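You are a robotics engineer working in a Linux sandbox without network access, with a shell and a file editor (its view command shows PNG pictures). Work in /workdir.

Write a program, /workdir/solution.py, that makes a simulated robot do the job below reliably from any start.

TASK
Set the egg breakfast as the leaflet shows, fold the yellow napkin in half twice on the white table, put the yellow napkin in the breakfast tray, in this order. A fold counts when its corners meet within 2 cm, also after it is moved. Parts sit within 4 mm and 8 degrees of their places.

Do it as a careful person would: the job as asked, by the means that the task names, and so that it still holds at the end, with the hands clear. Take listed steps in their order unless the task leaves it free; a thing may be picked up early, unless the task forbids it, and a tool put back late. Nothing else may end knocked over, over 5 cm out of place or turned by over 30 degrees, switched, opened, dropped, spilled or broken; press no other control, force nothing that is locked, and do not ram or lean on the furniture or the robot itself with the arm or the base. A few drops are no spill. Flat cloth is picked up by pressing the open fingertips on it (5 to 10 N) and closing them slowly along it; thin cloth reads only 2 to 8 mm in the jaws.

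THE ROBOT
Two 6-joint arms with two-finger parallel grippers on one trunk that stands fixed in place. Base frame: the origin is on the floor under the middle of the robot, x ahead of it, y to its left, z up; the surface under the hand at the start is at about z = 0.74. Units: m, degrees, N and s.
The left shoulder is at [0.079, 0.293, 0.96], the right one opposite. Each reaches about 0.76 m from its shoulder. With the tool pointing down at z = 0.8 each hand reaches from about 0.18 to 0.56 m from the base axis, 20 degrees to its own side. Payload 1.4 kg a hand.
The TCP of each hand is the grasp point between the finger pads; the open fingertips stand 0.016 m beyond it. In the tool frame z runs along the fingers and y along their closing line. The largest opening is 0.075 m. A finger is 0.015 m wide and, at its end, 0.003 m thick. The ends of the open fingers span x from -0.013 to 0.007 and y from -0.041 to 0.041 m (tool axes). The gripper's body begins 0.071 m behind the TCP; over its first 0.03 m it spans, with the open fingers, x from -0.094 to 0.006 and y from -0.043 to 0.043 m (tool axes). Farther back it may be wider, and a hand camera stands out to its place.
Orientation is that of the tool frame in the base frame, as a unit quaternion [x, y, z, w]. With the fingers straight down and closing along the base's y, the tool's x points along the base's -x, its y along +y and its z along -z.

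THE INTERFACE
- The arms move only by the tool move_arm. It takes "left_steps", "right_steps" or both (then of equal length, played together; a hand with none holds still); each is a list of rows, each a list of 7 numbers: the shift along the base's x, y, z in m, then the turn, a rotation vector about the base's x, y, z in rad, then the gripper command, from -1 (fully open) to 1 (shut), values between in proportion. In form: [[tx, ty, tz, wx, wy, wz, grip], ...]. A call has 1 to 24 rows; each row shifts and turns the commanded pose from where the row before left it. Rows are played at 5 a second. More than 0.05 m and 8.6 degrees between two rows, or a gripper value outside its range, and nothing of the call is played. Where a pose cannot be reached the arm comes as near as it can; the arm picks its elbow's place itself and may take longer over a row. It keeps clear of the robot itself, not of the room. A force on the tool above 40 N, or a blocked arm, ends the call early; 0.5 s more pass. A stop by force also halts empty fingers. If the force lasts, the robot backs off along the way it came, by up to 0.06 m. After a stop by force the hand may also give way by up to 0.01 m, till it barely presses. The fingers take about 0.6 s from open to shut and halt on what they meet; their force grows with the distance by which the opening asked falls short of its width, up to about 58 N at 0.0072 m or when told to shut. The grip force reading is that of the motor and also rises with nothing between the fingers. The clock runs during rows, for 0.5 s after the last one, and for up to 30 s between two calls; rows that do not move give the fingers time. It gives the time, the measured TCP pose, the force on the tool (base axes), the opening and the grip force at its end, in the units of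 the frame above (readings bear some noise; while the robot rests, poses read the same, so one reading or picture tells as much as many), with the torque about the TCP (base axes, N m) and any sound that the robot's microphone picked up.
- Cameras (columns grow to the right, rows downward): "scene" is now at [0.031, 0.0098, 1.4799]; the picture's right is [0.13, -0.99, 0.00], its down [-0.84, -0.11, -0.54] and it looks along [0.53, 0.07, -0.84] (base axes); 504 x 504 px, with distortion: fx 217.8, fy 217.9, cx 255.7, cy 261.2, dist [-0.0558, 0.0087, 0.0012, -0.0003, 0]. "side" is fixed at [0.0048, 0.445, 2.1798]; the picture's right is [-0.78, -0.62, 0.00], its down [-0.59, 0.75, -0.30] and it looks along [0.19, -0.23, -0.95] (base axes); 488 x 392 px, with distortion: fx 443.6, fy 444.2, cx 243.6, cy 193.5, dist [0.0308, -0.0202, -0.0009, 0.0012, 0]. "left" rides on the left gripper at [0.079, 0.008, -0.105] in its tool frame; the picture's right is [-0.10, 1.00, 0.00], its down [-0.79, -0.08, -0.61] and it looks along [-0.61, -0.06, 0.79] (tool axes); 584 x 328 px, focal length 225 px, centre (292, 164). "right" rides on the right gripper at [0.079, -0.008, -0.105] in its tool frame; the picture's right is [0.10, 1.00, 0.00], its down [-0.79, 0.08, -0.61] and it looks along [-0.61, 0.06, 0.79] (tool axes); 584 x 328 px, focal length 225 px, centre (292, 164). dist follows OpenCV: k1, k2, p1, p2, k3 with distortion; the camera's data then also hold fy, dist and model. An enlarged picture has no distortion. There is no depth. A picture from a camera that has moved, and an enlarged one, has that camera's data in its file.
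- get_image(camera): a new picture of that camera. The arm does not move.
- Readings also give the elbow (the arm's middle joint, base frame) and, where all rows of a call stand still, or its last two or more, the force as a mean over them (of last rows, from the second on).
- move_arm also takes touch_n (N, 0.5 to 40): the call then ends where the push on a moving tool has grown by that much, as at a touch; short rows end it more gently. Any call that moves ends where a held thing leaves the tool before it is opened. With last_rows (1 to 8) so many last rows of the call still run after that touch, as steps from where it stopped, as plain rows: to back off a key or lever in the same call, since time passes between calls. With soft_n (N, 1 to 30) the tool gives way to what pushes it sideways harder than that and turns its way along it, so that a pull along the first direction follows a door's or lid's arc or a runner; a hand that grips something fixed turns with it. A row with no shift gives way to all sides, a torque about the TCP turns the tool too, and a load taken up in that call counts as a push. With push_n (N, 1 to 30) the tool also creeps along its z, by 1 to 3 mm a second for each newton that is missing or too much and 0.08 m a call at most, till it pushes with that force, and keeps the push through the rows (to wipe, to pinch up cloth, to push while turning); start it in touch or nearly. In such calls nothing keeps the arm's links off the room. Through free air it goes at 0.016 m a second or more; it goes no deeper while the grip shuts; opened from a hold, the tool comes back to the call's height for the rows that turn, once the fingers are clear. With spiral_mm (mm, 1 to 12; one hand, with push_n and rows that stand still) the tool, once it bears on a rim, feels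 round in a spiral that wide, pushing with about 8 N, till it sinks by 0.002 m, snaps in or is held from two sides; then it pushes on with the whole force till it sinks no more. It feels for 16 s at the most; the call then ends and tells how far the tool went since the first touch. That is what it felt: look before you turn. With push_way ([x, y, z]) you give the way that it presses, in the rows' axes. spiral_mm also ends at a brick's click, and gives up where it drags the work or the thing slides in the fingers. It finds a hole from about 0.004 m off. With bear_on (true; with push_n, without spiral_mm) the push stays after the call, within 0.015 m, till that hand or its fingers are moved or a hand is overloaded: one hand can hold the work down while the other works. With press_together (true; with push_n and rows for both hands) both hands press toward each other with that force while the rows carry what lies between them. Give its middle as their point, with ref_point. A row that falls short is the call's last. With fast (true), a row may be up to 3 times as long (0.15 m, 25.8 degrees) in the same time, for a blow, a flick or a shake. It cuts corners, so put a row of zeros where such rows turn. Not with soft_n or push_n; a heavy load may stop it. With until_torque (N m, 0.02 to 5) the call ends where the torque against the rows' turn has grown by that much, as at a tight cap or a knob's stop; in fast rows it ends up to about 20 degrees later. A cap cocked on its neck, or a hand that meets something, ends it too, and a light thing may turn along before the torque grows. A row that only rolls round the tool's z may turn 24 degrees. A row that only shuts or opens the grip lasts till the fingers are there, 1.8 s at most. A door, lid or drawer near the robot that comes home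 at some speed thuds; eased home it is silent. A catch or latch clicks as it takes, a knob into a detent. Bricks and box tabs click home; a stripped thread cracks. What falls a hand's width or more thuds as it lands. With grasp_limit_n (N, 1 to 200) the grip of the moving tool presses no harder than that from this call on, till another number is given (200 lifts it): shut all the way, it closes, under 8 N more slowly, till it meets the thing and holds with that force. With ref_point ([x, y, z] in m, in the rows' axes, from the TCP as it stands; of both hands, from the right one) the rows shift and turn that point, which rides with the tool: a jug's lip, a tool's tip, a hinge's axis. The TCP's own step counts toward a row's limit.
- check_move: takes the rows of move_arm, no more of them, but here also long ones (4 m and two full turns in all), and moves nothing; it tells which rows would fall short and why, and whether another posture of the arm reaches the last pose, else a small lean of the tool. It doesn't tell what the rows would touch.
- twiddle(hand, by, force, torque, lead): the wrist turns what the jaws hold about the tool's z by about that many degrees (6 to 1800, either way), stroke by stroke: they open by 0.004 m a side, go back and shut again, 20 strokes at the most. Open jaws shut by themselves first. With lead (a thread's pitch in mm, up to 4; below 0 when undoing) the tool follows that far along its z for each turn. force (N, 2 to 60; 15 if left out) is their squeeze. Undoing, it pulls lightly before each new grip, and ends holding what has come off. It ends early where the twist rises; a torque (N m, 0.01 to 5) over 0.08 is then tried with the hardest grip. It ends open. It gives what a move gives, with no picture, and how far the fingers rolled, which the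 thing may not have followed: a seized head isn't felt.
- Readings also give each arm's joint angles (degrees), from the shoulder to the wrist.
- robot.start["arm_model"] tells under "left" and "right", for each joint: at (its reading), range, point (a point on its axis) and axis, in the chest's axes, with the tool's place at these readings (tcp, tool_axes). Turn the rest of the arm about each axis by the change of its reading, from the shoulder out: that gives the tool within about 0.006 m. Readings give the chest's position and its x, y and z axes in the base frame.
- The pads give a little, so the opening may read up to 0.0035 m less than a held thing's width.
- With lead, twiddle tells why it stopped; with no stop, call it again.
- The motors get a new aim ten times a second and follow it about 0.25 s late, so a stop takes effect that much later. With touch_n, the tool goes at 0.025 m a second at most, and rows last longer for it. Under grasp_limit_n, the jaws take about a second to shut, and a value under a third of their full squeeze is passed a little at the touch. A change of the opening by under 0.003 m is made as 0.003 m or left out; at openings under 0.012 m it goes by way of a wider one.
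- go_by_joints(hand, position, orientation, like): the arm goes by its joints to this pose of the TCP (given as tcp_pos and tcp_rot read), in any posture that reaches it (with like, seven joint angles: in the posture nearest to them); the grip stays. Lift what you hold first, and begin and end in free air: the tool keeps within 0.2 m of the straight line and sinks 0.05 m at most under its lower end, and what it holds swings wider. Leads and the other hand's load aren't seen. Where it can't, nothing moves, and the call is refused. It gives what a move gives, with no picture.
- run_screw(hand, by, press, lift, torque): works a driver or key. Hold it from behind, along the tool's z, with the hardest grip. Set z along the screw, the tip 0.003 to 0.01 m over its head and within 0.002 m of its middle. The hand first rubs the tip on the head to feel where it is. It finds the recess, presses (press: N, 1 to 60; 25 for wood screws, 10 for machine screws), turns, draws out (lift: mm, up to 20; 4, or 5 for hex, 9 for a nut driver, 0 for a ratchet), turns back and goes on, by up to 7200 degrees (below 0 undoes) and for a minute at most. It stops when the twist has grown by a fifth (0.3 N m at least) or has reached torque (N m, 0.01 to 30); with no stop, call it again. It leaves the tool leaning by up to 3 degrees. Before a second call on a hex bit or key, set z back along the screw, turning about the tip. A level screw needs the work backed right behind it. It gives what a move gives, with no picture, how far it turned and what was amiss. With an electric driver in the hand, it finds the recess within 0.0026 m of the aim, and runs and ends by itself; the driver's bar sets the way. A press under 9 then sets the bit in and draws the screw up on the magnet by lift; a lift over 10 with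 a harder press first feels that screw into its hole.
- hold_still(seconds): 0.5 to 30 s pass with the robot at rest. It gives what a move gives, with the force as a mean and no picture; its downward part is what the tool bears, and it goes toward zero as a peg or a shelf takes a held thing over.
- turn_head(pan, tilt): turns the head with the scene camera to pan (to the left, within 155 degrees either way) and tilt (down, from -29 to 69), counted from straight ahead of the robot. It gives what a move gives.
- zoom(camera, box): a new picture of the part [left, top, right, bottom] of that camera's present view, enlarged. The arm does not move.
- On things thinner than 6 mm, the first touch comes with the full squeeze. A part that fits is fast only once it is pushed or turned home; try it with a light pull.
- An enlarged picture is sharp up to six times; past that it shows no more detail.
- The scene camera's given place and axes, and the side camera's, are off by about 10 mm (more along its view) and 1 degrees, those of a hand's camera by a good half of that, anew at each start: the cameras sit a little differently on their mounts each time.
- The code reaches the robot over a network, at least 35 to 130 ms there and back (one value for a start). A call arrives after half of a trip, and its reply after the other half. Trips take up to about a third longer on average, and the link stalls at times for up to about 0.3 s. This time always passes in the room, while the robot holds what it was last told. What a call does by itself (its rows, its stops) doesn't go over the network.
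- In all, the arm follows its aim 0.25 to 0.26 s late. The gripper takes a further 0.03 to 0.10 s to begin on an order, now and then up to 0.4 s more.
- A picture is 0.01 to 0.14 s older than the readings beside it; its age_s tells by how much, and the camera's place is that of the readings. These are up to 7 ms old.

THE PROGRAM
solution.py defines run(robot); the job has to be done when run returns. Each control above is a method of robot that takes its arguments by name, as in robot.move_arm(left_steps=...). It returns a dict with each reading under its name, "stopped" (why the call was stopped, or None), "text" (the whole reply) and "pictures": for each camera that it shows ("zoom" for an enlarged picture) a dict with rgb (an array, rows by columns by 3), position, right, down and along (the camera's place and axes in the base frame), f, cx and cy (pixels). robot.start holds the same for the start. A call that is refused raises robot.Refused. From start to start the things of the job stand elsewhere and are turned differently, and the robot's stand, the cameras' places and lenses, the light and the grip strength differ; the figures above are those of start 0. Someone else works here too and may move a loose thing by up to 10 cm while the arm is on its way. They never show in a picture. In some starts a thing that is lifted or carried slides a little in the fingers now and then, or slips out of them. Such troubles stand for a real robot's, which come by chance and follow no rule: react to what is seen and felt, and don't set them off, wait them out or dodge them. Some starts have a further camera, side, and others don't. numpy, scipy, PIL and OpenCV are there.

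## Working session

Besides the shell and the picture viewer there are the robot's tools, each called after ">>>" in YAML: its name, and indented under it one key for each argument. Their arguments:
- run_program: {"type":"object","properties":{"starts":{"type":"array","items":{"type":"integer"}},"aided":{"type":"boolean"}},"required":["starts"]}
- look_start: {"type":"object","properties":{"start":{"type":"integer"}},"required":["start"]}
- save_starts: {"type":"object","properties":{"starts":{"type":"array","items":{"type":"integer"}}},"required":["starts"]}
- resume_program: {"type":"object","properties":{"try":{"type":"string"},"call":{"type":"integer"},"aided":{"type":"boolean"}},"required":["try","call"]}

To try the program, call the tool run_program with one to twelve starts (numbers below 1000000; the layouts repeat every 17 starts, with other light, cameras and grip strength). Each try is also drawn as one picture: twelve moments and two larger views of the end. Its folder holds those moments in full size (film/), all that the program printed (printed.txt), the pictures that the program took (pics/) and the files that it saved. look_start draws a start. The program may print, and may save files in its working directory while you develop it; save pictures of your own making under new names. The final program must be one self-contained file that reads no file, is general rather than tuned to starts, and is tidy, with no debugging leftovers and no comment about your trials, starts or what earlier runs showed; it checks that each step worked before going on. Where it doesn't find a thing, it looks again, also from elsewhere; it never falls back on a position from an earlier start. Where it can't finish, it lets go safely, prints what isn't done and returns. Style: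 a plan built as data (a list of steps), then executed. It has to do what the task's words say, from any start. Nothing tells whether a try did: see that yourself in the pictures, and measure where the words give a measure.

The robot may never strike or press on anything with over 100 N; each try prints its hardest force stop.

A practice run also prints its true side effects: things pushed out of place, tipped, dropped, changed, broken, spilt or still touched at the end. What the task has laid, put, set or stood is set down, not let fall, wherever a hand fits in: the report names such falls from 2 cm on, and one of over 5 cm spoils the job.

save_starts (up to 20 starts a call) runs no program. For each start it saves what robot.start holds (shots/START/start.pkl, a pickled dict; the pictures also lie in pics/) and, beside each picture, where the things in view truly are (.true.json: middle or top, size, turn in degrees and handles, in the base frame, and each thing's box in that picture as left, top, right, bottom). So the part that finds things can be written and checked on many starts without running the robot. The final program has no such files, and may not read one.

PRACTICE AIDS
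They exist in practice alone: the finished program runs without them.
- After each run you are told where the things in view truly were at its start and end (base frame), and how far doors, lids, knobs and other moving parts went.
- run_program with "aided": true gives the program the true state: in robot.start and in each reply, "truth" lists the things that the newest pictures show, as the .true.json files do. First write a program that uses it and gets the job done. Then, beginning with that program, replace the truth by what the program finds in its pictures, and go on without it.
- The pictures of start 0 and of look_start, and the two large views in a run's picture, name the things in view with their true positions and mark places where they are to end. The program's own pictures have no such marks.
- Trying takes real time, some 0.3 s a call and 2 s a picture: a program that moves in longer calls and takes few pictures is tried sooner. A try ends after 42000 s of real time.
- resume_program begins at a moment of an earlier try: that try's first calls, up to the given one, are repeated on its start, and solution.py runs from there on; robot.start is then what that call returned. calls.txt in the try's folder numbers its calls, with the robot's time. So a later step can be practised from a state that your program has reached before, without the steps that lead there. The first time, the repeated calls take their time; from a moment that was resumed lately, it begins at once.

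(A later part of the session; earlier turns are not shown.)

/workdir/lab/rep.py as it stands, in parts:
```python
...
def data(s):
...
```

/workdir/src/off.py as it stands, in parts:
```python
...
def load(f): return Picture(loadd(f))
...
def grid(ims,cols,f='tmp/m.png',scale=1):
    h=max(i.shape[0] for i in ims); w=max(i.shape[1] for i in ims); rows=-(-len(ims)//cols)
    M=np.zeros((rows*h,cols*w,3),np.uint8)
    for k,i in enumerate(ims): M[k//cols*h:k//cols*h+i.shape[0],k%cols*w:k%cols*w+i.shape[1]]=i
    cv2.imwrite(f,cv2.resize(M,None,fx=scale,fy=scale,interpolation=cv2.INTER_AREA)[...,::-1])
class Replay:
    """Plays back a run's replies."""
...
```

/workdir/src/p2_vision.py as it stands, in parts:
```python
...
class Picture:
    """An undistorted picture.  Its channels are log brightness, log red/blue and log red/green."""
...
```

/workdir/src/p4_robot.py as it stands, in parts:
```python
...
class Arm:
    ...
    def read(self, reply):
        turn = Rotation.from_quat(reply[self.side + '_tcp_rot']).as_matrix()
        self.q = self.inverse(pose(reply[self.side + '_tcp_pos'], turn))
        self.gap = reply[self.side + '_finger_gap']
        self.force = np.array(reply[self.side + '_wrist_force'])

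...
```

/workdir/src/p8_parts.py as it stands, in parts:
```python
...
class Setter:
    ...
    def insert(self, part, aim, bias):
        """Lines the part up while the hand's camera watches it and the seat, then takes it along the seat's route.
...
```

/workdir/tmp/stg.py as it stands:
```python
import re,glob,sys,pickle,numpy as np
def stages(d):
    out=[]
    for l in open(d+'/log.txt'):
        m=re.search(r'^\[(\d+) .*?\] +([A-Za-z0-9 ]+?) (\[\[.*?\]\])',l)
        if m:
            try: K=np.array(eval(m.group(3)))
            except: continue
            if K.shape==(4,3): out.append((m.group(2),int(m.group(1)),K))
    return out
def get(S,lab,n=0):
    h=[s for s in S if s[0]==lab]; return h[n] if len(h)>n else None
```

View /workdir/tmp/m.png

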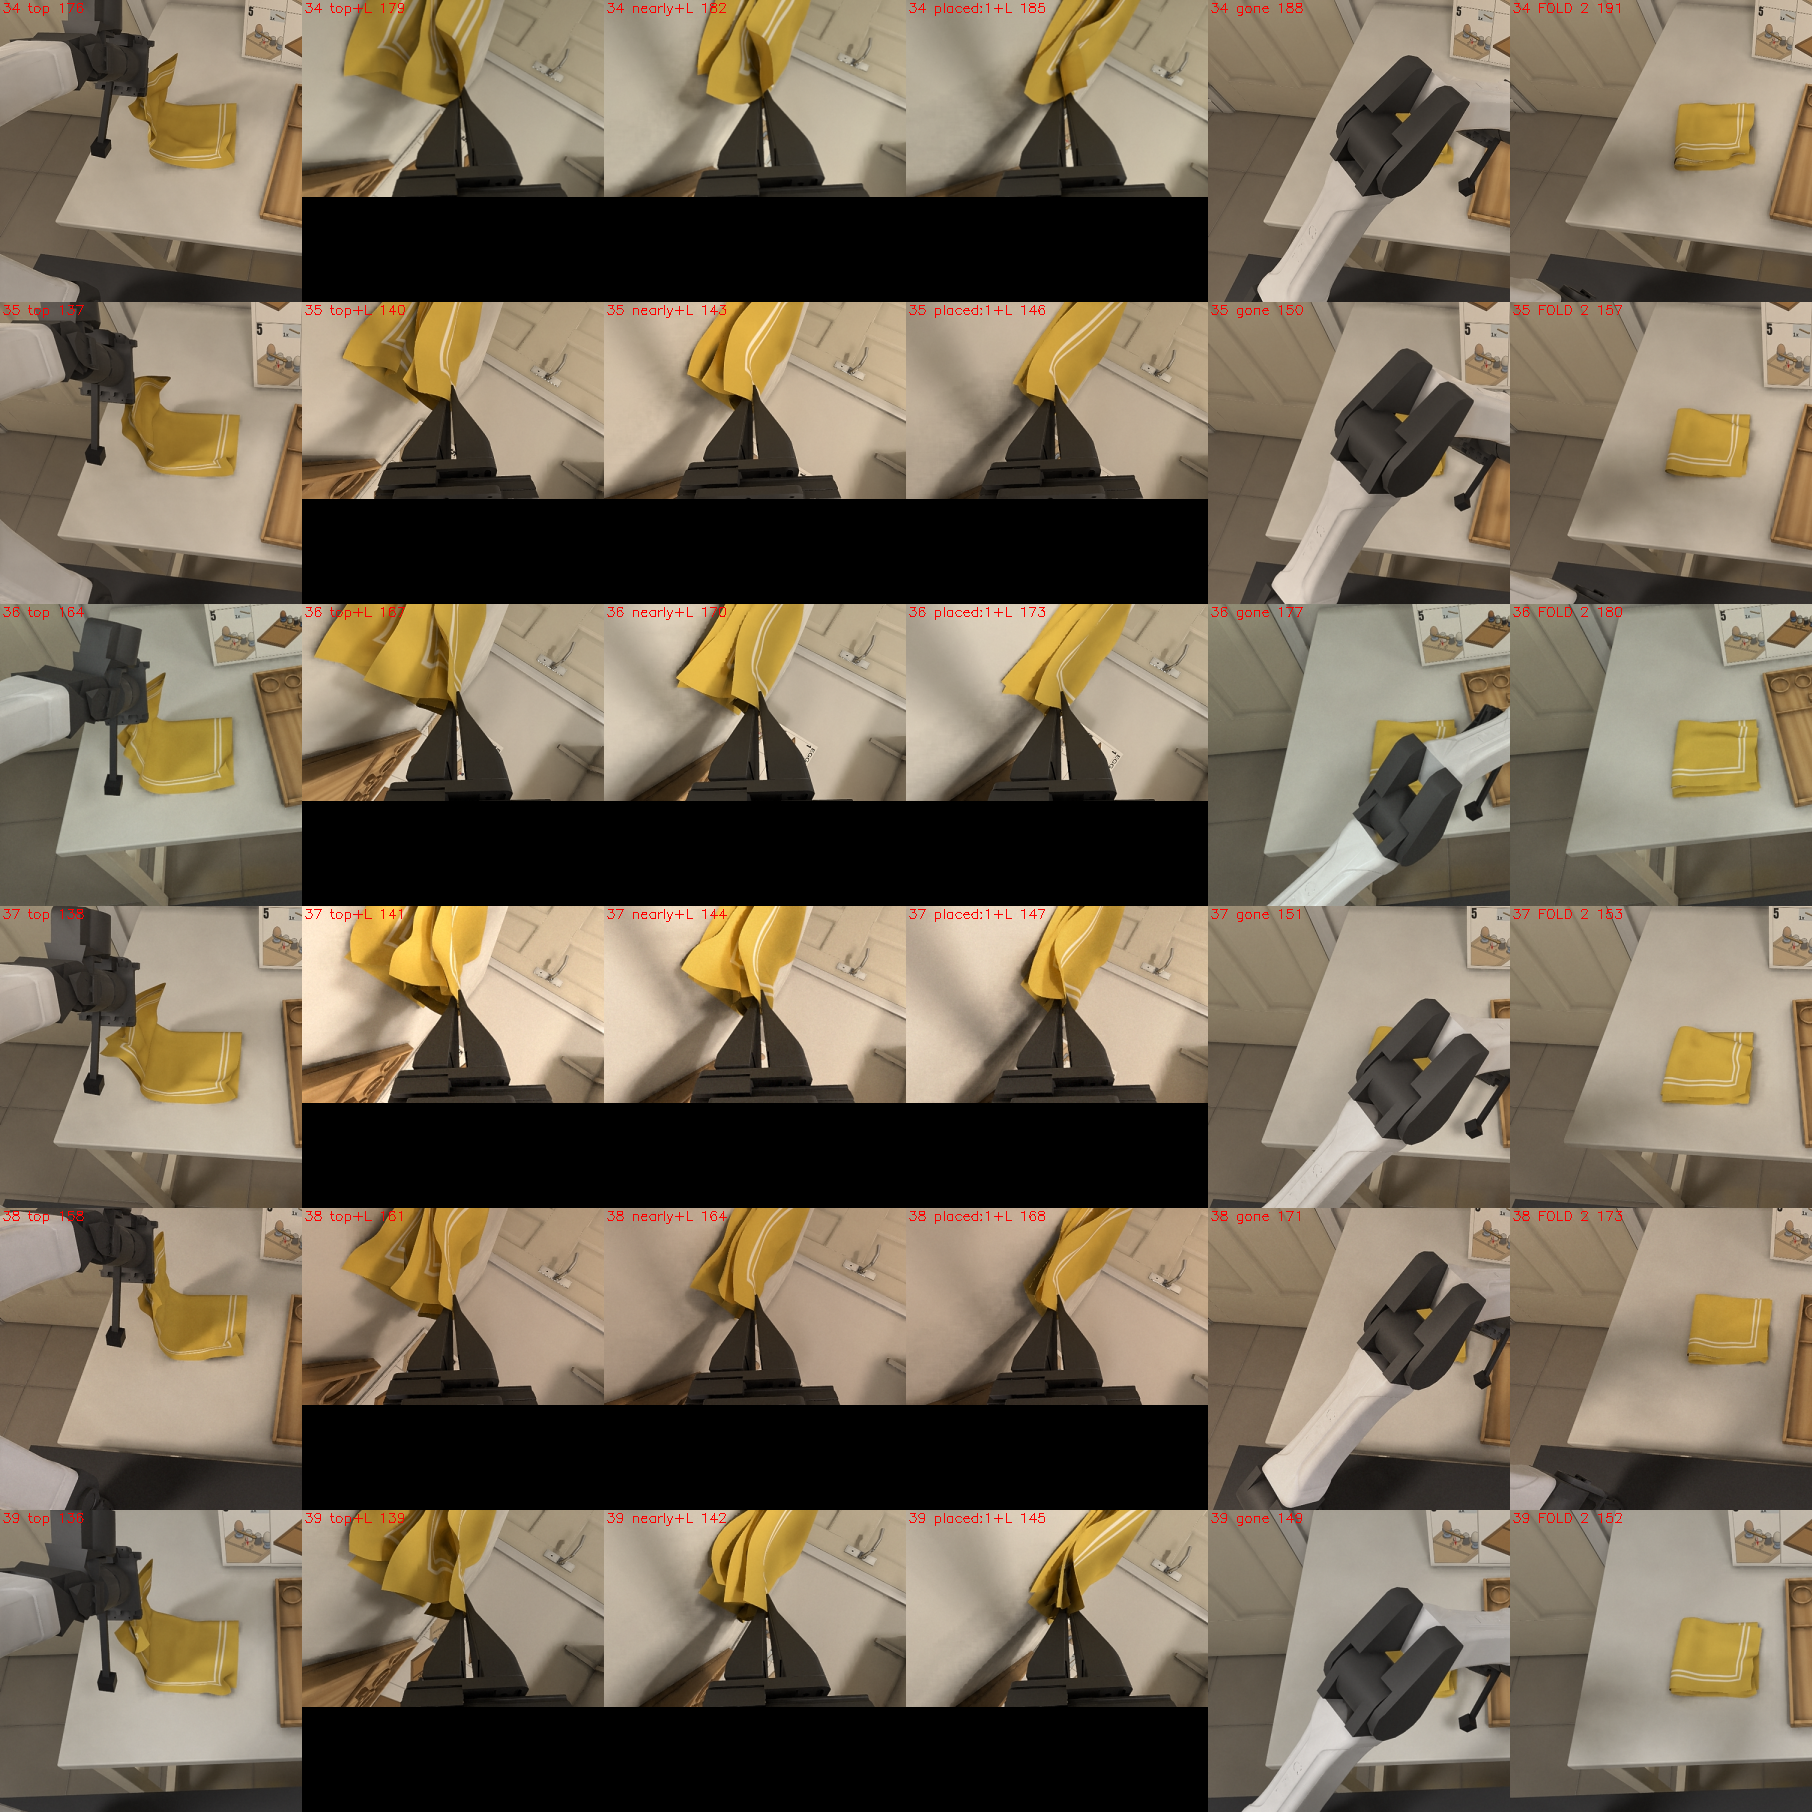

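```bash
cd /workdir; python3 tmp/lab.py 023 0.6 6 "sail,before straddle<R,straddled<R,hung+R,laid half,came back+R" 34 35 36 37 40 43 ; cat tmp/late.py | head -30; python3 - <<'P'
import sys,pickle; sys.path.insert(0,'tmp')
from stg import *
np.set_printoptions(precision=0,suppress=True,linewidth=200)
END=np.array([1,0,16])*1e-3
for s in (34,35,36,37,38,39,40,43,44,47,48,50):
    d=f'runs/023_start{s}'; S=stages(d); D={x['call']:x for x in pickle.load(open(d+'/data.pkl','rb'))}; out=[]
    for lab in ('sail','both','hung','laid half','came back','placed'):
        x=D[get(S,lab)[1]]; T=x['arms'][1]; G=T[:3,:3]@END+T[:3,3]
        out.append(((x['K'][3]-G)@T[:3,:3]*1e3).round().astype(int).tolist() if lab!='sail' else int((x['K'][3,2]-.74)*1e3))
    x=D[get(S,'placed')[1]]; T=x['arms'][1]; G=T[:3,:3]@END+T[:3,3]; y=D[get(S,'FOLD 1')[1]]
    print(s,*out,'final',((y['K'][3]-G)*1e3)[:2])
P
```

```text
import sys,re,numpy as np,itertools
for s in sys.argv[2:]:
    L=open(f'runs/{sys.argv[1]}_start{s}/log.txt').read().split('\n'); print('==',s,L[0].split(']')[-1]); on=False
    for l in L:
        m=re.search(r'\] {5}([A-Za-z0-9 ]+) (\[\[.*?\]\])',l)
        if m:
            K=np.array(eval(m[2])); on|=m[1]=='FOLD 1'
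            if on and m[1] not in('top','nearly','over','over bed','half laid','at edge'):
                if m[1]=='FOLD 1' or np.linalg.norm(K[0]-K[2])>200: print('  ',m[1],K[0][:2],K[1][:2],'3-0',K[3]-K[0],'2-1',K[2]-K[1])
                else: print('  ',m[1],K[0],'K1,2,3-K0',*(K[1:]-K[0]),'max',int(max(np.linalg.norm(a-b) for a,b in itertools.combinations(K,2))))
        elif on and re.search(r'\] (expect|twirled|side grip|stuck|!!|carry|bed|fold over)',l): print('    ',re.sub(r'^\[[^]]*\] ','',l)[:150])
34 2 [28, -20, -13] [31, 5, -8] [33, 5, -7] [36, 1, -6] [35, -7, -7] final [-15. -32.]
35 3 [36, -19, -18] [39, 8, -8] [44, 6, -5] [46, 8, -4] [49, -10, -8] final [-18. -44.]
36 3 [31, -16, -15] [33, 4, -13] [36, 8, -10] [38, 7, -10] [39, -8, -10] final [-21. -34.]
37 3 [25, -25, -14] [32, 5, -12] [39, 0, -9] [39, -8, -9] [35, -12, -8] final [-16. -35.]
38 4 [41, -9, -14] [38, 17, -10] [45, 12, -6] [44, 13, -5] [45, 12, -2] final [-17. -42.]
39 2 [25, -21, -15] [26, -3, -13] [37, -7, -12] [35, -7, -12] [34, -8, -9] final [-28. -26.]
40 1 [19, -29, -18] [41, 2, -6] [43, 6, -4] [44, 6, -4] [42, -6, -6] final [-22. -37.]
43 4 [35, -11, -15] [42, 6, -13] [39, 4, -9] [41, 4, -9] [42, -2, -11] final [-28. -37.]
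44 1 [33, -32, -14] [44, 13, -15] [40, 16, -14] [45, 6, -14] [46, -9, -15] final [-15. -45.]
47 5 [38, -11, -13] [41, 8, -7] [42, 6, -3] [43, 3, -4] [44, 1, -5] final [-21. -37.]
48 0 [30, -14, -21] [30, 7, -15] [35, 6, -12] [38, 10, -2] [11, -4, 23] final [15. -3.]
50 2 [38, -23, -17] [44, 10, -16] [42, 8, -13] [38, 19, -15] [46, 8, -14] final [-18. -45.]
```

View /workdir/tmp/m.png

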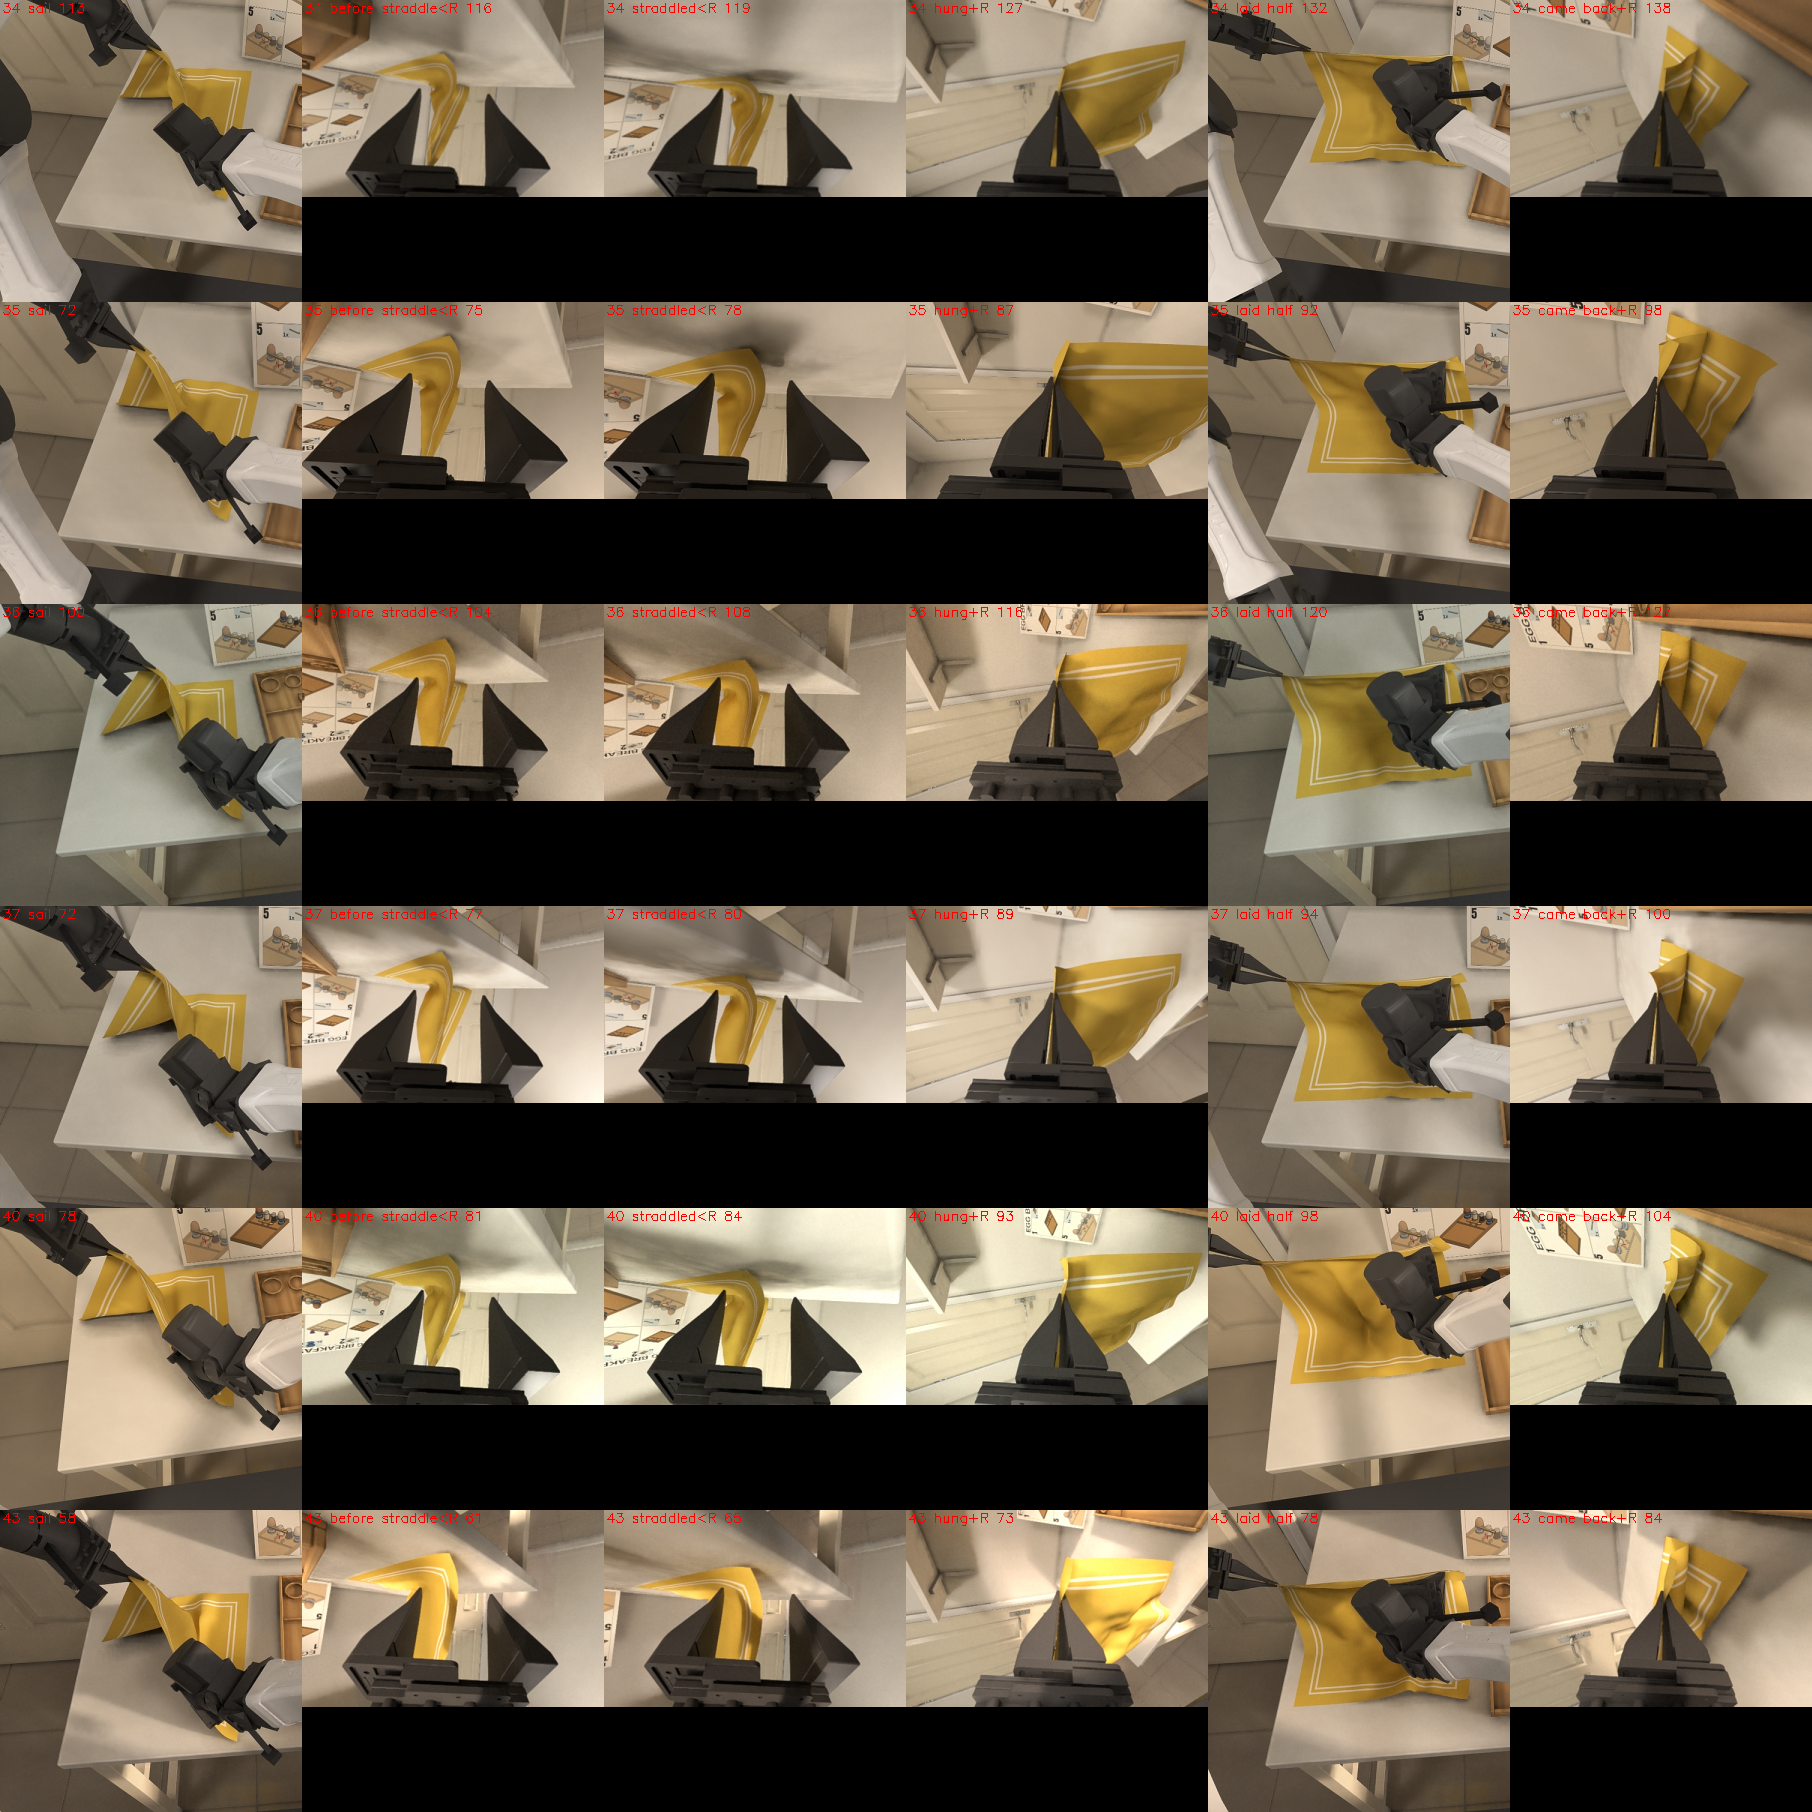

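```bash
cd /workdir; ls shots | tr '\n' ' '; ls runs | sed 's/_start.*//' | uniq -c | tr '\n' ' '; cat src/off.py; grep -n "class Backdrop" -A14 src/p3*.py; grep -n "class Tray" -A16 src/p3*.py; grep -h "touched" runs/023_start*/log.txt | grep "\[r " | sed 's/.*depth/depth/' | cut -c1-60; cat tmp/fake.py
```

```text
0 1 10 11 12 13 14 15 16 2 3 4 5 6 7 8 9       1 002       1 003       1 004       1 005       3 006       1 007       6 008       6 009       6 010       3 011       4 012       5 013       4 014       3 015       8 016      10 017      12 018      12 019      12 020      12 021      12 022      12 023       2 024      12 025      12 026      12 027 # offline helpers
import glob, json, pickle, sys, time
exec(''.join(open(f).read() for f in sorted(glob.glob('/workdir/src/p[0-9]*.py'))))
np.set_printoptions(precision=2,suppress=True,linewidth=220,legacy='1.25')
def loadd(f):
    d=json.load(open(f.replace('.png','.json'))); d['rgb']=cv2.imread(f)[...,::-1].copy(); return d
def load(f): return Picture(loadd(f))
def draw(p,P,col=(255,0,255),k=1,im=None):
    im=cv2.resize(p.rgb,None,fx=k,fy=k,interpolation=cv2.INTER_CUBIC) if im is None else im
    P=P[p.depth(P)>0.01]
    for u in (p.project(P)+.5)*k-.5:
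        if 0<=u[0]<im.shape[1]-2 and 0<=u[1]<im.shape[0]-2: x,y=int(u[0]+.5),int(u[1]+.5); im[y:y+2,x:x+2]=col
    return im
def overlay(p,shape,T,col=(255,0,255),k=1,im=None):
    return draw(p,apply(T,np.vstack([e for e,_ in shape.edges(apply(inv(T),p.eye),p.f)])[:,:3]),col,k,im)
def grid(ims,cols,f='tmp/m.png',scale=1):
    h=max(i.shape[0] for i in ims); w=max(i.shape[1] for i in ims); rows=-(-len(ims)//cols)
    M=np.zeros((rows*h,cols*w,3),np.uint8)
    for k,i in enumerate(ims): M[k//cols*h:k//cols*h+i.shape[0],k%cols*w:k%cols*w+i.shape[1]]=i
    cv2.imwrite(f,cv2.resize(M,None,fx=scale,fy=scale,interpolation=cv2.INTER_AREA)[...,::-1])
class Replay:
    """Plays back a run's replies."""
    class Refused(Exception): pass
    class End(BaseException): pass
    def __init__(s,d,strict=False):
        s.d=d; s.log=pickle.load(open(d+'/log.pkl','rb')); s.k=0; s.strict=strict
        files=sorted(glob.glob(d+'/pics/*.png')); nums=sorted({int(f.split('/')[-1].split('_')[0]) for f in files})
        ks=[k for k,l in enumerate(s.log) if l[2].get('pictures')]
        s.num=dict(zip(ks,nums)) if len(ks)==len(nums) else dict(zip(ks[::-1],nums[::-1])); s.start=s.reply(0)
    def reply(s,k):
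        r=dict(s.log[k][2]); r['pictures']={c:dict(v,rgb=cv2.imread(f'{s.d}/pics/{s.num[k]:03d}_{c}.png')[...,::-1].copy()) for c,v in r.get('pictures',{}).items()}
        return r
    def __getattr__(s,name):
        def call(**k):
            s.k+=1
            if s.k>=len(s.log) or s.log[s.k][0]!=name: raise Replay.End(f'replay ends at {s.k}: {name}')
            return s.reply(s.k)
        return call
def mkpic(o):
    c=o['cam']; p=Picture(dict(rgb=o['rgb'],position=c[:3,3],right=c[:3,0],down=c[:3,1],along=c[:3,2],f=o['f'],cx=o['c'][0]+.5,cy=o['c'][1]+.5)); p.blocked=o['blocked']; return p
def dots(p,shape,T,k,col=(0,255,255),im=None):
    im=cv2.resize(p.rgb,None,fx=k,fy=k,interpolation=cv2.INTER_CUBIC) if im is None else im
    P=apply(T,np.vstack([e for e,_ in shape.edges(apply(inv(T),p.eye),p.f)])[:,:3]); u=p.project(P); u=u[p.shows(u)&(p.depth(P)>.01)]
    for x,y in ((u+.5)*k-.5+.5).astype(int): im[y,x]=col
    return im
def measure(p,T,edges,det,width=1.5):
    """measured offsets along normals, for shape fitting"""
    P=apply(T,edges[:,:3]); u=p.project(P); seen=p.shows(u)&(p.depth(P)>.02)
    E=Edges(p,T,edges,det,int(2.5*width+2))
    if not E.count: return None
    off=np.zeros(E.count)
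    for _ in range(4):
        w=E.strength*np.exp(-.5*((E.offsets-off[:,None])/width)**2); tot=w.sum(1); off=w@E.offsets/(tot+1e-12)
    return seen,E.pixels+off[:,None]*E.normal,E.normal,E.share*tot/(tot+1)/(1+(off/width)**2)
def shapefit(views,model,th,sd,widths=(3,2,1.5,1.2,1.2),psd=(.02,.05)):
    """views: list of [pictures, T]; model(th,eye,ref)->list of (edges,detector) with a fixed count for given ref"""
    th=np.array(th,float); th0=th.copy(); sd=np.array(sd,float); n=len(th)
    for width in widths:
        N=np.diag(1/sd**2); g=(th0-th)/sd**2; keep=[]; ss=sw=0
        for v in views:
            pics,T=v[:2]; Js=[];rs=[];ws=[]; piv=T[:3,3]
            for p in pics:
                eye=apply(inv(T),p.eye); base=model(th,eye,th); pert=[model(th+1e-2*e,eye,th) for e in np.eye(n)]
                for k,(ed,det) in enumerate(base):
                    if len(ed)==0: continue
                    m=measure(p,T,ed,det,width)
                    if m is None: continue
                    seen,u,nn,w=m; f=lambda P:((p.project(P[seen])-u)*nn).sum(1); P=apply(T,ed[:,:3]); r=f(P)
                    J=[(f(apply(nudge(1e-5*e,piv),P))-r)/1e-5 for e in np.eye(6)]+[(f(apply(T,q[k][0][:,:3]))-r)/1e-2 for q in pert]
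                    Js.append(np.array(J).T); rs.append(r); ws.append(w)
            if not Js: continue
            J=np.vstack(Js); r=np.concatenate(rs); w=np.concatenate(ws)/.5**2; ss+=(w*r*r).sum(); sw+=w.sum()
            A=J.T@(J*w[:,None]); b=-J.T@(w*r); A[:6,:6]+=np.linalg.inv(v[2] if len(v)>2 else spread(*psd))
            Ai=np.linalg.inv(A[:6,:6]); N+=A[6:,6:]-A[6:,:6]@Ai@A[:6,6:]; g+=b[6:]-A[6:,:6]@Ai@b[:6]; keep.append((v,Ai,A[:6,6:],b[:6]))
        d=np.linalg.solve(N,g); th+=d
        for v,Ai,B,b in keep: v[1]=nudge(Ai@(b-B@d),v[1][:3,3])@v[1]
    print('rms px',round(np.sqrt(ss/sw),3),'\n th',th,'\n sd',np.sqrt(np.diag(np.linalg.inv(N))))
    return th
228:class Backdrop:
229-    """The leaning wall behind which the leaflet stands."""
230-
231-    def distance(self, points):
232-        return 0.2 * points[..., 2] - points[..., 0]
233-
234-
235-class Sunk:
236-    """A shape of which only the part above a height can be seen."""
237-
238-    def __init__(self, shape, depth):
239-        self.shape, self.depth = shape, depth
240-        self.middle, self.distance = shape.middle, shape.distance
241-
242-    def edges(self, eye, f):
19:class Tray:
20-    """The breakfast tray: y runs towards its row of rings, and z from its underside."""
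21-    HALF, HEIGHT, FLOOR, WALL = np.array([120, 172]) * MM, 22 * MM, 6 * MM, 8 * MM
22-    RING_Y, RING_TOP, RING_WALL, ROUND, SEAM = 133.8 * MM, 12 * MM, 4 * MM, 2 * MM, 6.6 * MM
23-    RINGS = [(-84 * MM, 19.7 * MM), (-27 * MM, 16.7 * MM), (27 * MM, 16.7 * MM), (84 * MM, 19.7 * MM)]
24-    FITTINGS = np.array([[0, 50, 0, 112, 56, 14], [19, 68, 0, 25, 90, 21], [0, 110, 0, 108, 158, 12]]) * MM
25-    BLOCKS = np.array([[-111, 111, 49.5, 54.3], [17.6, 26, 68, 89], [-26, -17.6, 68, 89]]) * MM
26-    BED = np.array([0, -57, 6]) * MM
27-
28-    def distances(self, points):
29-        """How far points lie from the tray's walls and fittings, and over its floor."""
30-        folded = np.c_[np.abs(points[:, 0]), points[:, 1:]]
31-        out = (np.abs(points[:, :2]) - self.HALF).max(1)
32-        wall = np.hypot(np.maximum(np.abs(out + self.WALL / 2) - self.WALL / 2, 0), np.maximum(points[:, 2] - self.HEIGHT, 0))
33-        fittings = outside(folded[:, None], self.FITTINGS[:, :3], self.FITTINGS[:, 3:]).min(1)
34-        return np.minimum(wall, fittings), np.where(out < 0, points[:, 2] - self.FLOOR, 1)
35-
depth 1 held 36.7 miss -9.2 sd 3.3 [-2.3 -5.3  8.2] [r h40 p
depth 1 held 28.8 miss -2.0 sd 3.8 [0.2 1.9 5.7] [r h40 p46 
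depth 1 held 25.8 miss -6.0 sd 2.7 [-1.  -2.6  8.6] [r h40 p
depth 1 held 34.6 miss -10.4 sd 3.1 [-1.4  0.4  9.1] [r h40 
depth 1 held 32.1 miss -9.1 sd 3.8 [-0.9 -2.   8.4] [r h39 p
depth 1 held 29.2 miss -7.7 sd 3.0 [-2.8 -2.9  8.4] [r h40 p
depth 1 held 24.7 miss -4.1 sd 3.1 [-0.1 -1.7  8.1] [r h40 p
depth 1 held 25.5 miss -2.8 sd 2.8 [-0.6 -1.8  7.4] [r h40 p
depth 1 held 24.8 miss -5.7 sd 2.7 [-2.5 -2.4  8.5] [r h40 p
depth 1 held 27.6 miss -5.5 sd 3.5 [-1.   0.2  8.6] [r h40 p
depth 1 held 31.1 miss -7.6 sd 3.0 [-0.6 -1.5  8.7] [r h40 p
depth 1 held 26.1 miss -6.5 sd 2.9 [-2.2 -1.3  8. ] [r h40 p
# dry run with a fake robot: ideal kinematics, no pictures
import sys
exec(open('src/off.py').read()); exec(open('src/dev.py').read()); exec(open('src/x_cloth.py').read()); exec(open('src/x_face.py').read()); exec(open('src/x_cone.py').read()); exec(open('src/x_two.py').read()); exec(open('src/x_fold.py').read()); exec(open('src/x_f2.py').read()); exec(open('src/x_f3.py').read()); exec(open(sys.argv[1]).read())
import os
class Fake:
    class Refused(Exception): pass
    def __init__(s,i):
        s.start=pickle.load(open(f'shots/{i}/start.pkl','rb')); tr=json.load(open(f'shots/{i}/pics/000_scene.true.json')); s.start['truth']=tr if isinstance(tr,list) else tr['things']
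        s.T={a:pose(s.start[a+'_tcp_pos'],Rotation.from_quat(s.start[a+'_tcp_rot']).as_matrix()) for a in ('left','right')}; s.t=0
    def move_arm(s,left_steps=(),right_steps=(),**k):
        r=dict(stopped=None,text='')
        for a,rows in (('left',left_steps),('right',right_steps)):
            for w in rows: s.T[a]=nudge(np.array(w[:6]),s.T[a][:3,3])@s.T[a]
            r.update({a+'_tcp_pos':s.T[a][:3,3],a+'_tcp_rot':Rotation.from_matrix(s.T[a][:3,:3]).as_quat(),a+'_finger_gap':.002,a+'_wrist_force':[0,0,0],a+'_gripper_force':0})
        s.t+=.2*max(len(left_steps),len(right_steps))+.5; r['t']=s.t
        return r
def setup(robot,sides):
    c=Cell(robot); c.belief.put_tray(true_pose(robot.truth['breakfast tray'][0])); c.park(*c.body.arms); return c
def shot(*a): pass
Arm.give=lambda s,q:np.zeros(6)
Belief.look=lambda *a:None
FAKE=True
Arm.learn=lambda s,b:None
Arm.FRICTION=Arm.FRICTION*1e-3
for i in map(int,sys.argv[2:]):
    f=Fake(i); os.chdir('tmp'); run(f); os.chdir('..'); print(i,open('tmp/log.txt').read()[-int(os.environ.get('N',300)):])
```

```bash
cd /workdir; cat src/p6*.py; sed -n '/^class Setter/,/def survey/p' src/p8*.py; grep -n "    def " src/p8*.py; cat src/e23.py
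```

```text
# ---------------------------------------------------------------- finding things anywhere in a picture

def tray_guess(picture):
    """The pose, but for a half turn, of the patch of wood that is most like the tray."""
    cell = 4 * MM
    xs, ys = np.arange(0.1, 0.9, cell), np.arange(-0.7, 0.7, cell)
    pixels = picture.project(lattice(xs[:, None] * X + (TABLE + 0.01) * Z, ys[:, None] * Y)).reshape(len(xs), -1, 2)
    wood = (is_wood(sample(picture.channels, pixels) - picture.white()) & picture.shows(pixels)).astype(np.float32)
    steps = np.arange(-60, 61)[:, None] * cell
    offsets, found = lattice(steps * X, steps * Y), []
    for turn in np.arange(0, np.pi, 4 * DEG):
        out = (np.abs(offsets @ rot(turn * Z))[:, :2] - TRAY.HALF).max(1).reshape(len(steps), -1)
        stencil = (out < 0) / (out < 0).sum() - (np.abs(out - 0.012) < 0.012) / (np.abs(out - 0.012) < 0.012).sum()
        _, score, _, (j, i) = cv2.minMaxLoc(cv2.filter2D(wood, -1, stencil, borderType=cv2.BORDER_CONSTANT))
        found.append((score, xs[i], ys[j], turn))
    score, x, y, turn = max(found)
    return pose([x, y, TABLE], rot(turn * Z)) if score > 0.4 else None


def colour_share(picture, white, shape, T, shifts=np.zeros((1, 3))):
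    """How much of a shape's side has its colour, for each of some shifts."""
    pixels = picture.project(apply(T, shape.core(apply(inv(T), picture.eye))) + shifts[:, None])
    shown = picture.shows(pixels)
    return (shape.colour(sample(picture.channels, pixels) - white) & shown).sum(1) / np.maximum(shown.sum(1), 5)


def upright(T):
    return T[2, 2] > 0.99


def resting_doubt(shape, T, shift=3 * MM):
    """How far from a stance a thing may rest."""
    return spread(shift, (np.array([0.8, 0.8, 4]) if upright(T) else 12) * DEG)


def scan(picture, white, shape, nearest):
    """Scored fits of a shape at its likeliest places on the table, from x = nearest on."""
    grain, tile = 3 * MM, 0.12
    steps = np.arange(-tile / 2, tile / 2, grain)[:, None]
    shifts = lattice(steps * X, steps * Y)
    busy = cv2.blur(np.minimum(any_edge(np.hypot(*picture.slopes(1))), 4), (21, 21))
    peaks = []
    for centre in lattice(np.arange(nearest + tile / 2, 0.8, tile)[:, None] * X, np.arange(-0.84, 0.5, tile)[:, None] * Y):
        centre = centre + (TABLE + 3 * MM) * Z
        pixels = picture.project(centre + shape.middle + shifts)[None]
        likely = picture.shows(pixels) & shape.colour(sample(picture.channels, pixels) - white)
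        near = shifts[(likely & (sample(busy, pixels) > 0.08))[0]]
        for stance in shape.stances() if len(near) else ():
            T = shifted(stance, centre)
            share = colour_share(picture, white, shape, T, near)
            left = near[share > 0.6]
            if len(left):
                score = match(picture, shape, T, left, grain, 6) * share[share > 0.6]
                for _ in range(2):
                    best = left[score.argmax()]
                    peaks.append((score.max() * (1 if upright(T) else 0.9), shifted(T, best)))
                    score[np.linalg.norm(left - best, axis=1) < 0.025] = 0
    found = []
    for score, T in sorted(peaks, key=lambda peak: -peak[0]):
        if len(found) < 6 and all(norm(apply(T, shape.middle) - apply(U, shape.middle)) > 0.025 for _, U in found):
            found.append((score, T))
    return [appraise(picture, white, shape, T, resting_doubt(shape, T)) for _, T in found]


def appraise(picture, white, shape, T, doubt):
    """Fits a shape near T, and scores the result by its outline and its colour."""
    fit = Fit(shape, [picture], T, doubt, 4 * MM, apply(T, shape.middle))
    outline = match(picture, shape, fit.pose, np.zeros((1, 3)), 1.5 * MM, 6)[0]
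    fit.score = float(outline * colour_share(picture, white, shape, fit.pose)[0])
    return fit
class Setter:
    """Finds the parts, and sets them in the tray with the right hand."""

    def __init__(self, cell, parts):
        self.cell, self.body, self.belief, self.arm = cell, cell.body, cell.belief, cell.body.right
        self.parts, self.views = parts, []
        self.origin = self.anchor = None
        cell.things += parts

    # ---- seeing from afar

    def veiled(self, picture, part=None):
        """The picture without what covers a part or, with no part, without the parts that don't sit in the tray."""
        picture = picture.copy()
        for other in self.parts:
            if other.pose is not None and other is not part:
                if not other.sits if part is None else (norm(other.middle - picture.eye) < norm(part.middle - picture.eye) and
                                                        norm(other.middle[:2] - part.middle[:2]) > 0.015):
                    picture.block(other.surface, 1.5 * MM * picture.scale(other.middle))
        return picture

    def see_tray(self, arm, pictures, within):
        """Learns from pictures of the tray and of what sits in it, and corrects their poses by it."""
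        load = [(Sunk(part.shape, part.seat.hidden), part.seat.pose) for part in self.parts if part.sits]
        fit = self.belief.see_tray(arm, [self.veiled(picture) for picture in pictures], within, load)
        if fit:
            for picture in pictures:
                picture.pose = self.belief.tray @ inv(fit.pose) @ picture.pose
            for part in self.parts:
                part.pose = self.belief.tray @ part.seat.pose if part.sits else part.pose
        return fit

    def overview(self):
        """The head's picture of the tray, with the arms out of the way."""
        self.withdraw()
        self.cell.park(*self.body.arms)
        self.belief.loosen_tray(3 * MM)
        for _ in range(2):
            picture = self.cell.tray_picture(self.belief.tray)
            if self.see_tray(None, [picture], 12 * MM):
                return picture
            self.cell.find_tray()
        raise Trouble('the tray is not where it was')

    def survey(self):
10:    def __init__(self, name, shape, squeeze, seat):
25:    def __init__(self, stages, tries):
39:    def __init__(self, T, route, hidden=-1.0):
61:    def __init__(self, cell, parts):
69:    def veiled(self, picture, part=None):
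79:    def see_tray(self, arm, pictures, within):
90:    def overview(self):
102:    def survey(self):
112:    def outlooks(self, tray):
122:    def view_of(self, part):
126:    def search(self, pictures):
147:    def close_up(self, points, margin):
151:    def inspect(self, part):
167:    def follow(self, part):
179:    def seat_view(self, part):
190:    def sight(self, part):
202:        def fitted(slid):
218:    def check(self, part):
227:    def judge(self, part, pictures):
237:        def fitted(askew):
250:    def holds(self, part):
255:    def site(self, part):
258:    def opening(self, part):
261:    def wall(self, part, place):
265:    def staged(self, part, place, stage):
272:    def rating(self, part, U, place, seating, bound=np.inf):
290:    def reach(self, part, hold, turns, seating):
299:    def seatings(self, part):
302:    def ways(self, part, turns, seating=False, only=None):
310:    def stops(self, part):
320:    def plan(self, part, direct):
325:        def cheapest(picks, ends):
342:    def pick(self, part):
375:    def square(self, part, T):
380:    def raised(self, T, by):
386:    def withdraw(self):
392:    def carry(self, part, T):
406:    def seated(self, part, aim):
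411:    def bring(self, part, T):
419:    def insert(self, part, aim, bias):
442:    def place(self, part, T):
458:    def lay(self, part, T):
465:    def let_go(self):
475:    def give_up(self, part):
485:    def attempt(self, part):
494:    def set(self, part):
505:    def review(self):
VIEWS=[(0,10,0,.42),(35,10,-15,.38),(-30,25,10,.34)]
@recorded
def run(robot):
    c=Cell(robot); L,R=c.body.arms; S=Setter(c,job()); spy(robot,c,S); b=c.belief; robot.cap=36*60
    c.park(L,R); c.find_tray(); T=true_pose(robot.truth['breakfast tray'][0]); robot.say('tray',mm(motion(b.tray@inv(T),T[:3,3])))
    S.survey()
    robot.say('calib',c.calibrate(R,VIEWS),'tray',mm(motion(b.tray@inv(T),T[:3,3])))
    S.survey()
    try:
        for part in S.parts:
            try: S.set(part)
            except Trouble as e: robot.say('FAILED',e)
        S.review()
    except KeyboardInterrupt: pass
    robot.say('END',[in_seat(robot,p)[:2] for p in S.parts])
```

```bash
cd /workdir; for s in 34 35 36 37 38 39 40 43 44 47 48 50; do echo -n "$s: "; grep -h "touched" runs/023_start$s/log.txt | sed -E 's/.*touched \[([^]]*)\] depth ([0-9]+) held ([-0-9.]+) miss ([-0-9.]+) sd ([-0-9.na]+).*\[([lr]) h([-0-9]+) p([0-9]+).*/\6\1:\4(p\8)/; s/0\. 0\. 1\./z/; s/0\. 1\. 0\./Y/' | tr '\n' ' '; echo; done; grep -h "side grip\|stuck" runs/023_start3[4-7]/log.txt | cut -c1-150; sed -n '/def attempt/,$p' src/p8*.py
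```

```text
34: lz:-1.7(p90) lz:0.1(p79) lz:1.5(p33) lz:-0.8(p32) rz:-9.2(p46) lY:-6.6(p28) lz:2.2(p32) lz:1.9(p90) lz:1.6(p40) 
35: lz:-0.8(p79) lz:1.3(p32) rz:-2.0(p46) lY:-5.0(p28) lz:1.8(p32) lz:1.6(p90) lz:2.4(p40) 
36: lz:0.8(p88) lz:-0.3(p78) lz:4.1(p32) rz:-6.0(p46) lY:-4.9(p27) lz:2.2(p32) lz:-0.3(p90) lz:2.8(p40) 
37: lz:-4.6(p78) lz:2.4(p32) rz:-10.4(p46) lY:-2.9(p27) lz:1.9(p32) lz:1.3(p90) lz:2.7(p40) 
38: lz:-4.8(p90) lz:-0.4(p79) lz:4.5(p32) rz:-9.1(p47) lY:-1.0(p27) lz:1.1(p32) lz:-0.7(p90) 
39: lz:-0.4(p77) lz:4.6(p32) rz:-7.7(p46) lY:-6.5(p27) lz:2.0(p32) lz:-0.8(p90) lz:3.8(p40) lz:0.2(p40) 
40: lz:3.2(p74) lz:2.9(p32) lz:1.3(p32) rz:-4.1(p46) lY:-7.6(p27) lz:1.5(p32) lz:1.8(p90) 
43: lz:1.0(p32) rz:-2.8(p46) lY:-8.6(p27) lz:1.7(p32) lz:2.5(p90) 
44: lz:3.0(p32) rz:-5.7(p46) lY:-6.8(p27) lz:2.3(p32) lz:1.1(p90) lz:2.3(p40) 
47: lz:6.3(p80) rz:-5.5(p46) lY:-10.3(p27) lz:5.6(p32) lz:1.4(p90) lz:1.7(p40) 
48: lz:0.7(p79) lz:1.6(p32) rz:-7.6(p46) lY:-30.6(p27) lz:0.3(p32) lz:5.2(p90) 
50: lz:-1.0(p66) lz:5.2(p32) rz:-6.5(p46) lY:-4.0(p27) lz:2.0(p33) lz:-0.8(p90) 
[85 t=166 r=826] side grip [l h-43 p28 x[-1, -3, 0] m28 g90 c75 a170 J0] err [-1.5  1.8 -3.3] z19.9 F3.2 g1.5
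[139 t=247 r=1575] stuck [ -0.6   2.4 -24.6]
[142 t=252 r=1627] side grip [l h-45 p28 x[-1, -2, 0] m24 g143 c50 a480 J0] err [-2.2  2.1 -3.1] z17.3 F3.9 g1.7
[183 t=327 r=2192] stuck [ -2.3  -0.5 -23.1]
[186 t=337 r=2294] side grip [l h-45 p28 x[-1, -2, 0] m25 g115 c51 a480 J0] err [-3.2 -0.2 -4.2] z22.0 F3.1 g2.5
[51 t=106 r=475] side grip [l h-45 p28 x[-1, -2, 0] m28 g102 c61 a163 J0] err [-1.5  2.6 -1.2] z17.2 F3.8 g1.5
[104 t=187 r=1229] stuck [ -0.2   0.2 -26.5]
[107 t=192 r=1277] side grip [l h-45 p26 x[1, -2, 0] m24 g154 c48 a480 J0] err [-1.1 -0.3 -3.8] z20.3 F3.6 g1.7
[153 t=278 r=2004] stuck [ -1.6   0.1 -22.8]
[156 t=283 r=2053] side grip [l h-45 p28 x[-1, -2, 0] m26 g119 c50 a480 J0] err [-3.5 -1.1 -5.2] z24.1 F3.6 g1.9
[74 t=149 r=732] side grip [l h-47 p27 x[0, 0, 0] m24 g34 c82 a255 J0] err [-0.3  1.9 -4.2] z18.7 F2.6 g1.7
[132 t=234 r=1536] side grip [l h-47 p27 x[0, 0, 0] m26 g124 c52 a480 J0] err [ 3.   3.  -2.9] z21.0 F3.9 g1.7
[179 t=327 r=2286] side grip [l h-47 p27 x[0, 0, 0] m25 g40 c82 a480 J0] err [ 1.2  2.2 -4.5] z20.8 F2.2 g2.5
[50 t=105 r=477] side grip [l h-47 p27 x[0, 0, 0] m26 g56 c85 a194 J0] err [-2.4  0.7 -4.6] z19.7 F2.6 g1.5
[107 t=190 r=1247] side grip [l h-47 p27 x[0, 0, 0] m23 g130 c53 a480 J0] err [ 2.7  2.  -2.4] z21.6 F3.6 g1.5
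[148 t=267 r=1925] stuck [ -1.9  -0.1 -21.7]
[151 t=276 r=2028] side grip [l h-47 p27 x[0, 0, 0] m25 g72 c82 a480 J0] err [-3.4  0.6 -2.7] z19.5 F3.5 g3.8
    def attempt(self, part):
        """Brings a part one grip nearer to its seat."""
        if part.pose is None:
            self.survey()
        if part.pose is None:
            raise Trouble(f'the {part.name} is not to be seen')
        T, seating = self.pick(part)
        (self.place if seating else self.lay)(part, T)

    def set(self, part):
        """Brings a part into its seat, whatever way it lies."""
        for _ in range(9):
            try:
                self.attempt(part)
            except Trouble:
                self.give_up(part)
            if part.sits:
                return
        raise Trouble(f'the {part.name} is not in its place')

    def review(self):
        """Looks from the head whether the parts still sit; the eggs stand for their cups."""
        picture = self.overview()
        for part in self.parts:
            if part.sits and part.shape is not CUP:
                try:
                    part.sits = self.judge(part, [self.veiled(picture, part)]) < 1
                except Trouble:
                    self.give_up(part)
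```

```bash
cd /workdir; cat > tmp/v1.py <<'P'
exec(open('src/off.py').read())
ims=[]
for d in sorted(glob.glob('runs/02[5-7]_start*')):
    D=pickle.load(open(d+'/data.pkl','rb')); r=Replay(d); p=Picture(r.start['pictures']['scene'])
    ims.append(cv2.resize(p.rgb[60:400,30:370],None,fx=.9,fy=.9))
grid(ims,6)
P
python3 tmp/v1.py
```

```text
(no output)
```

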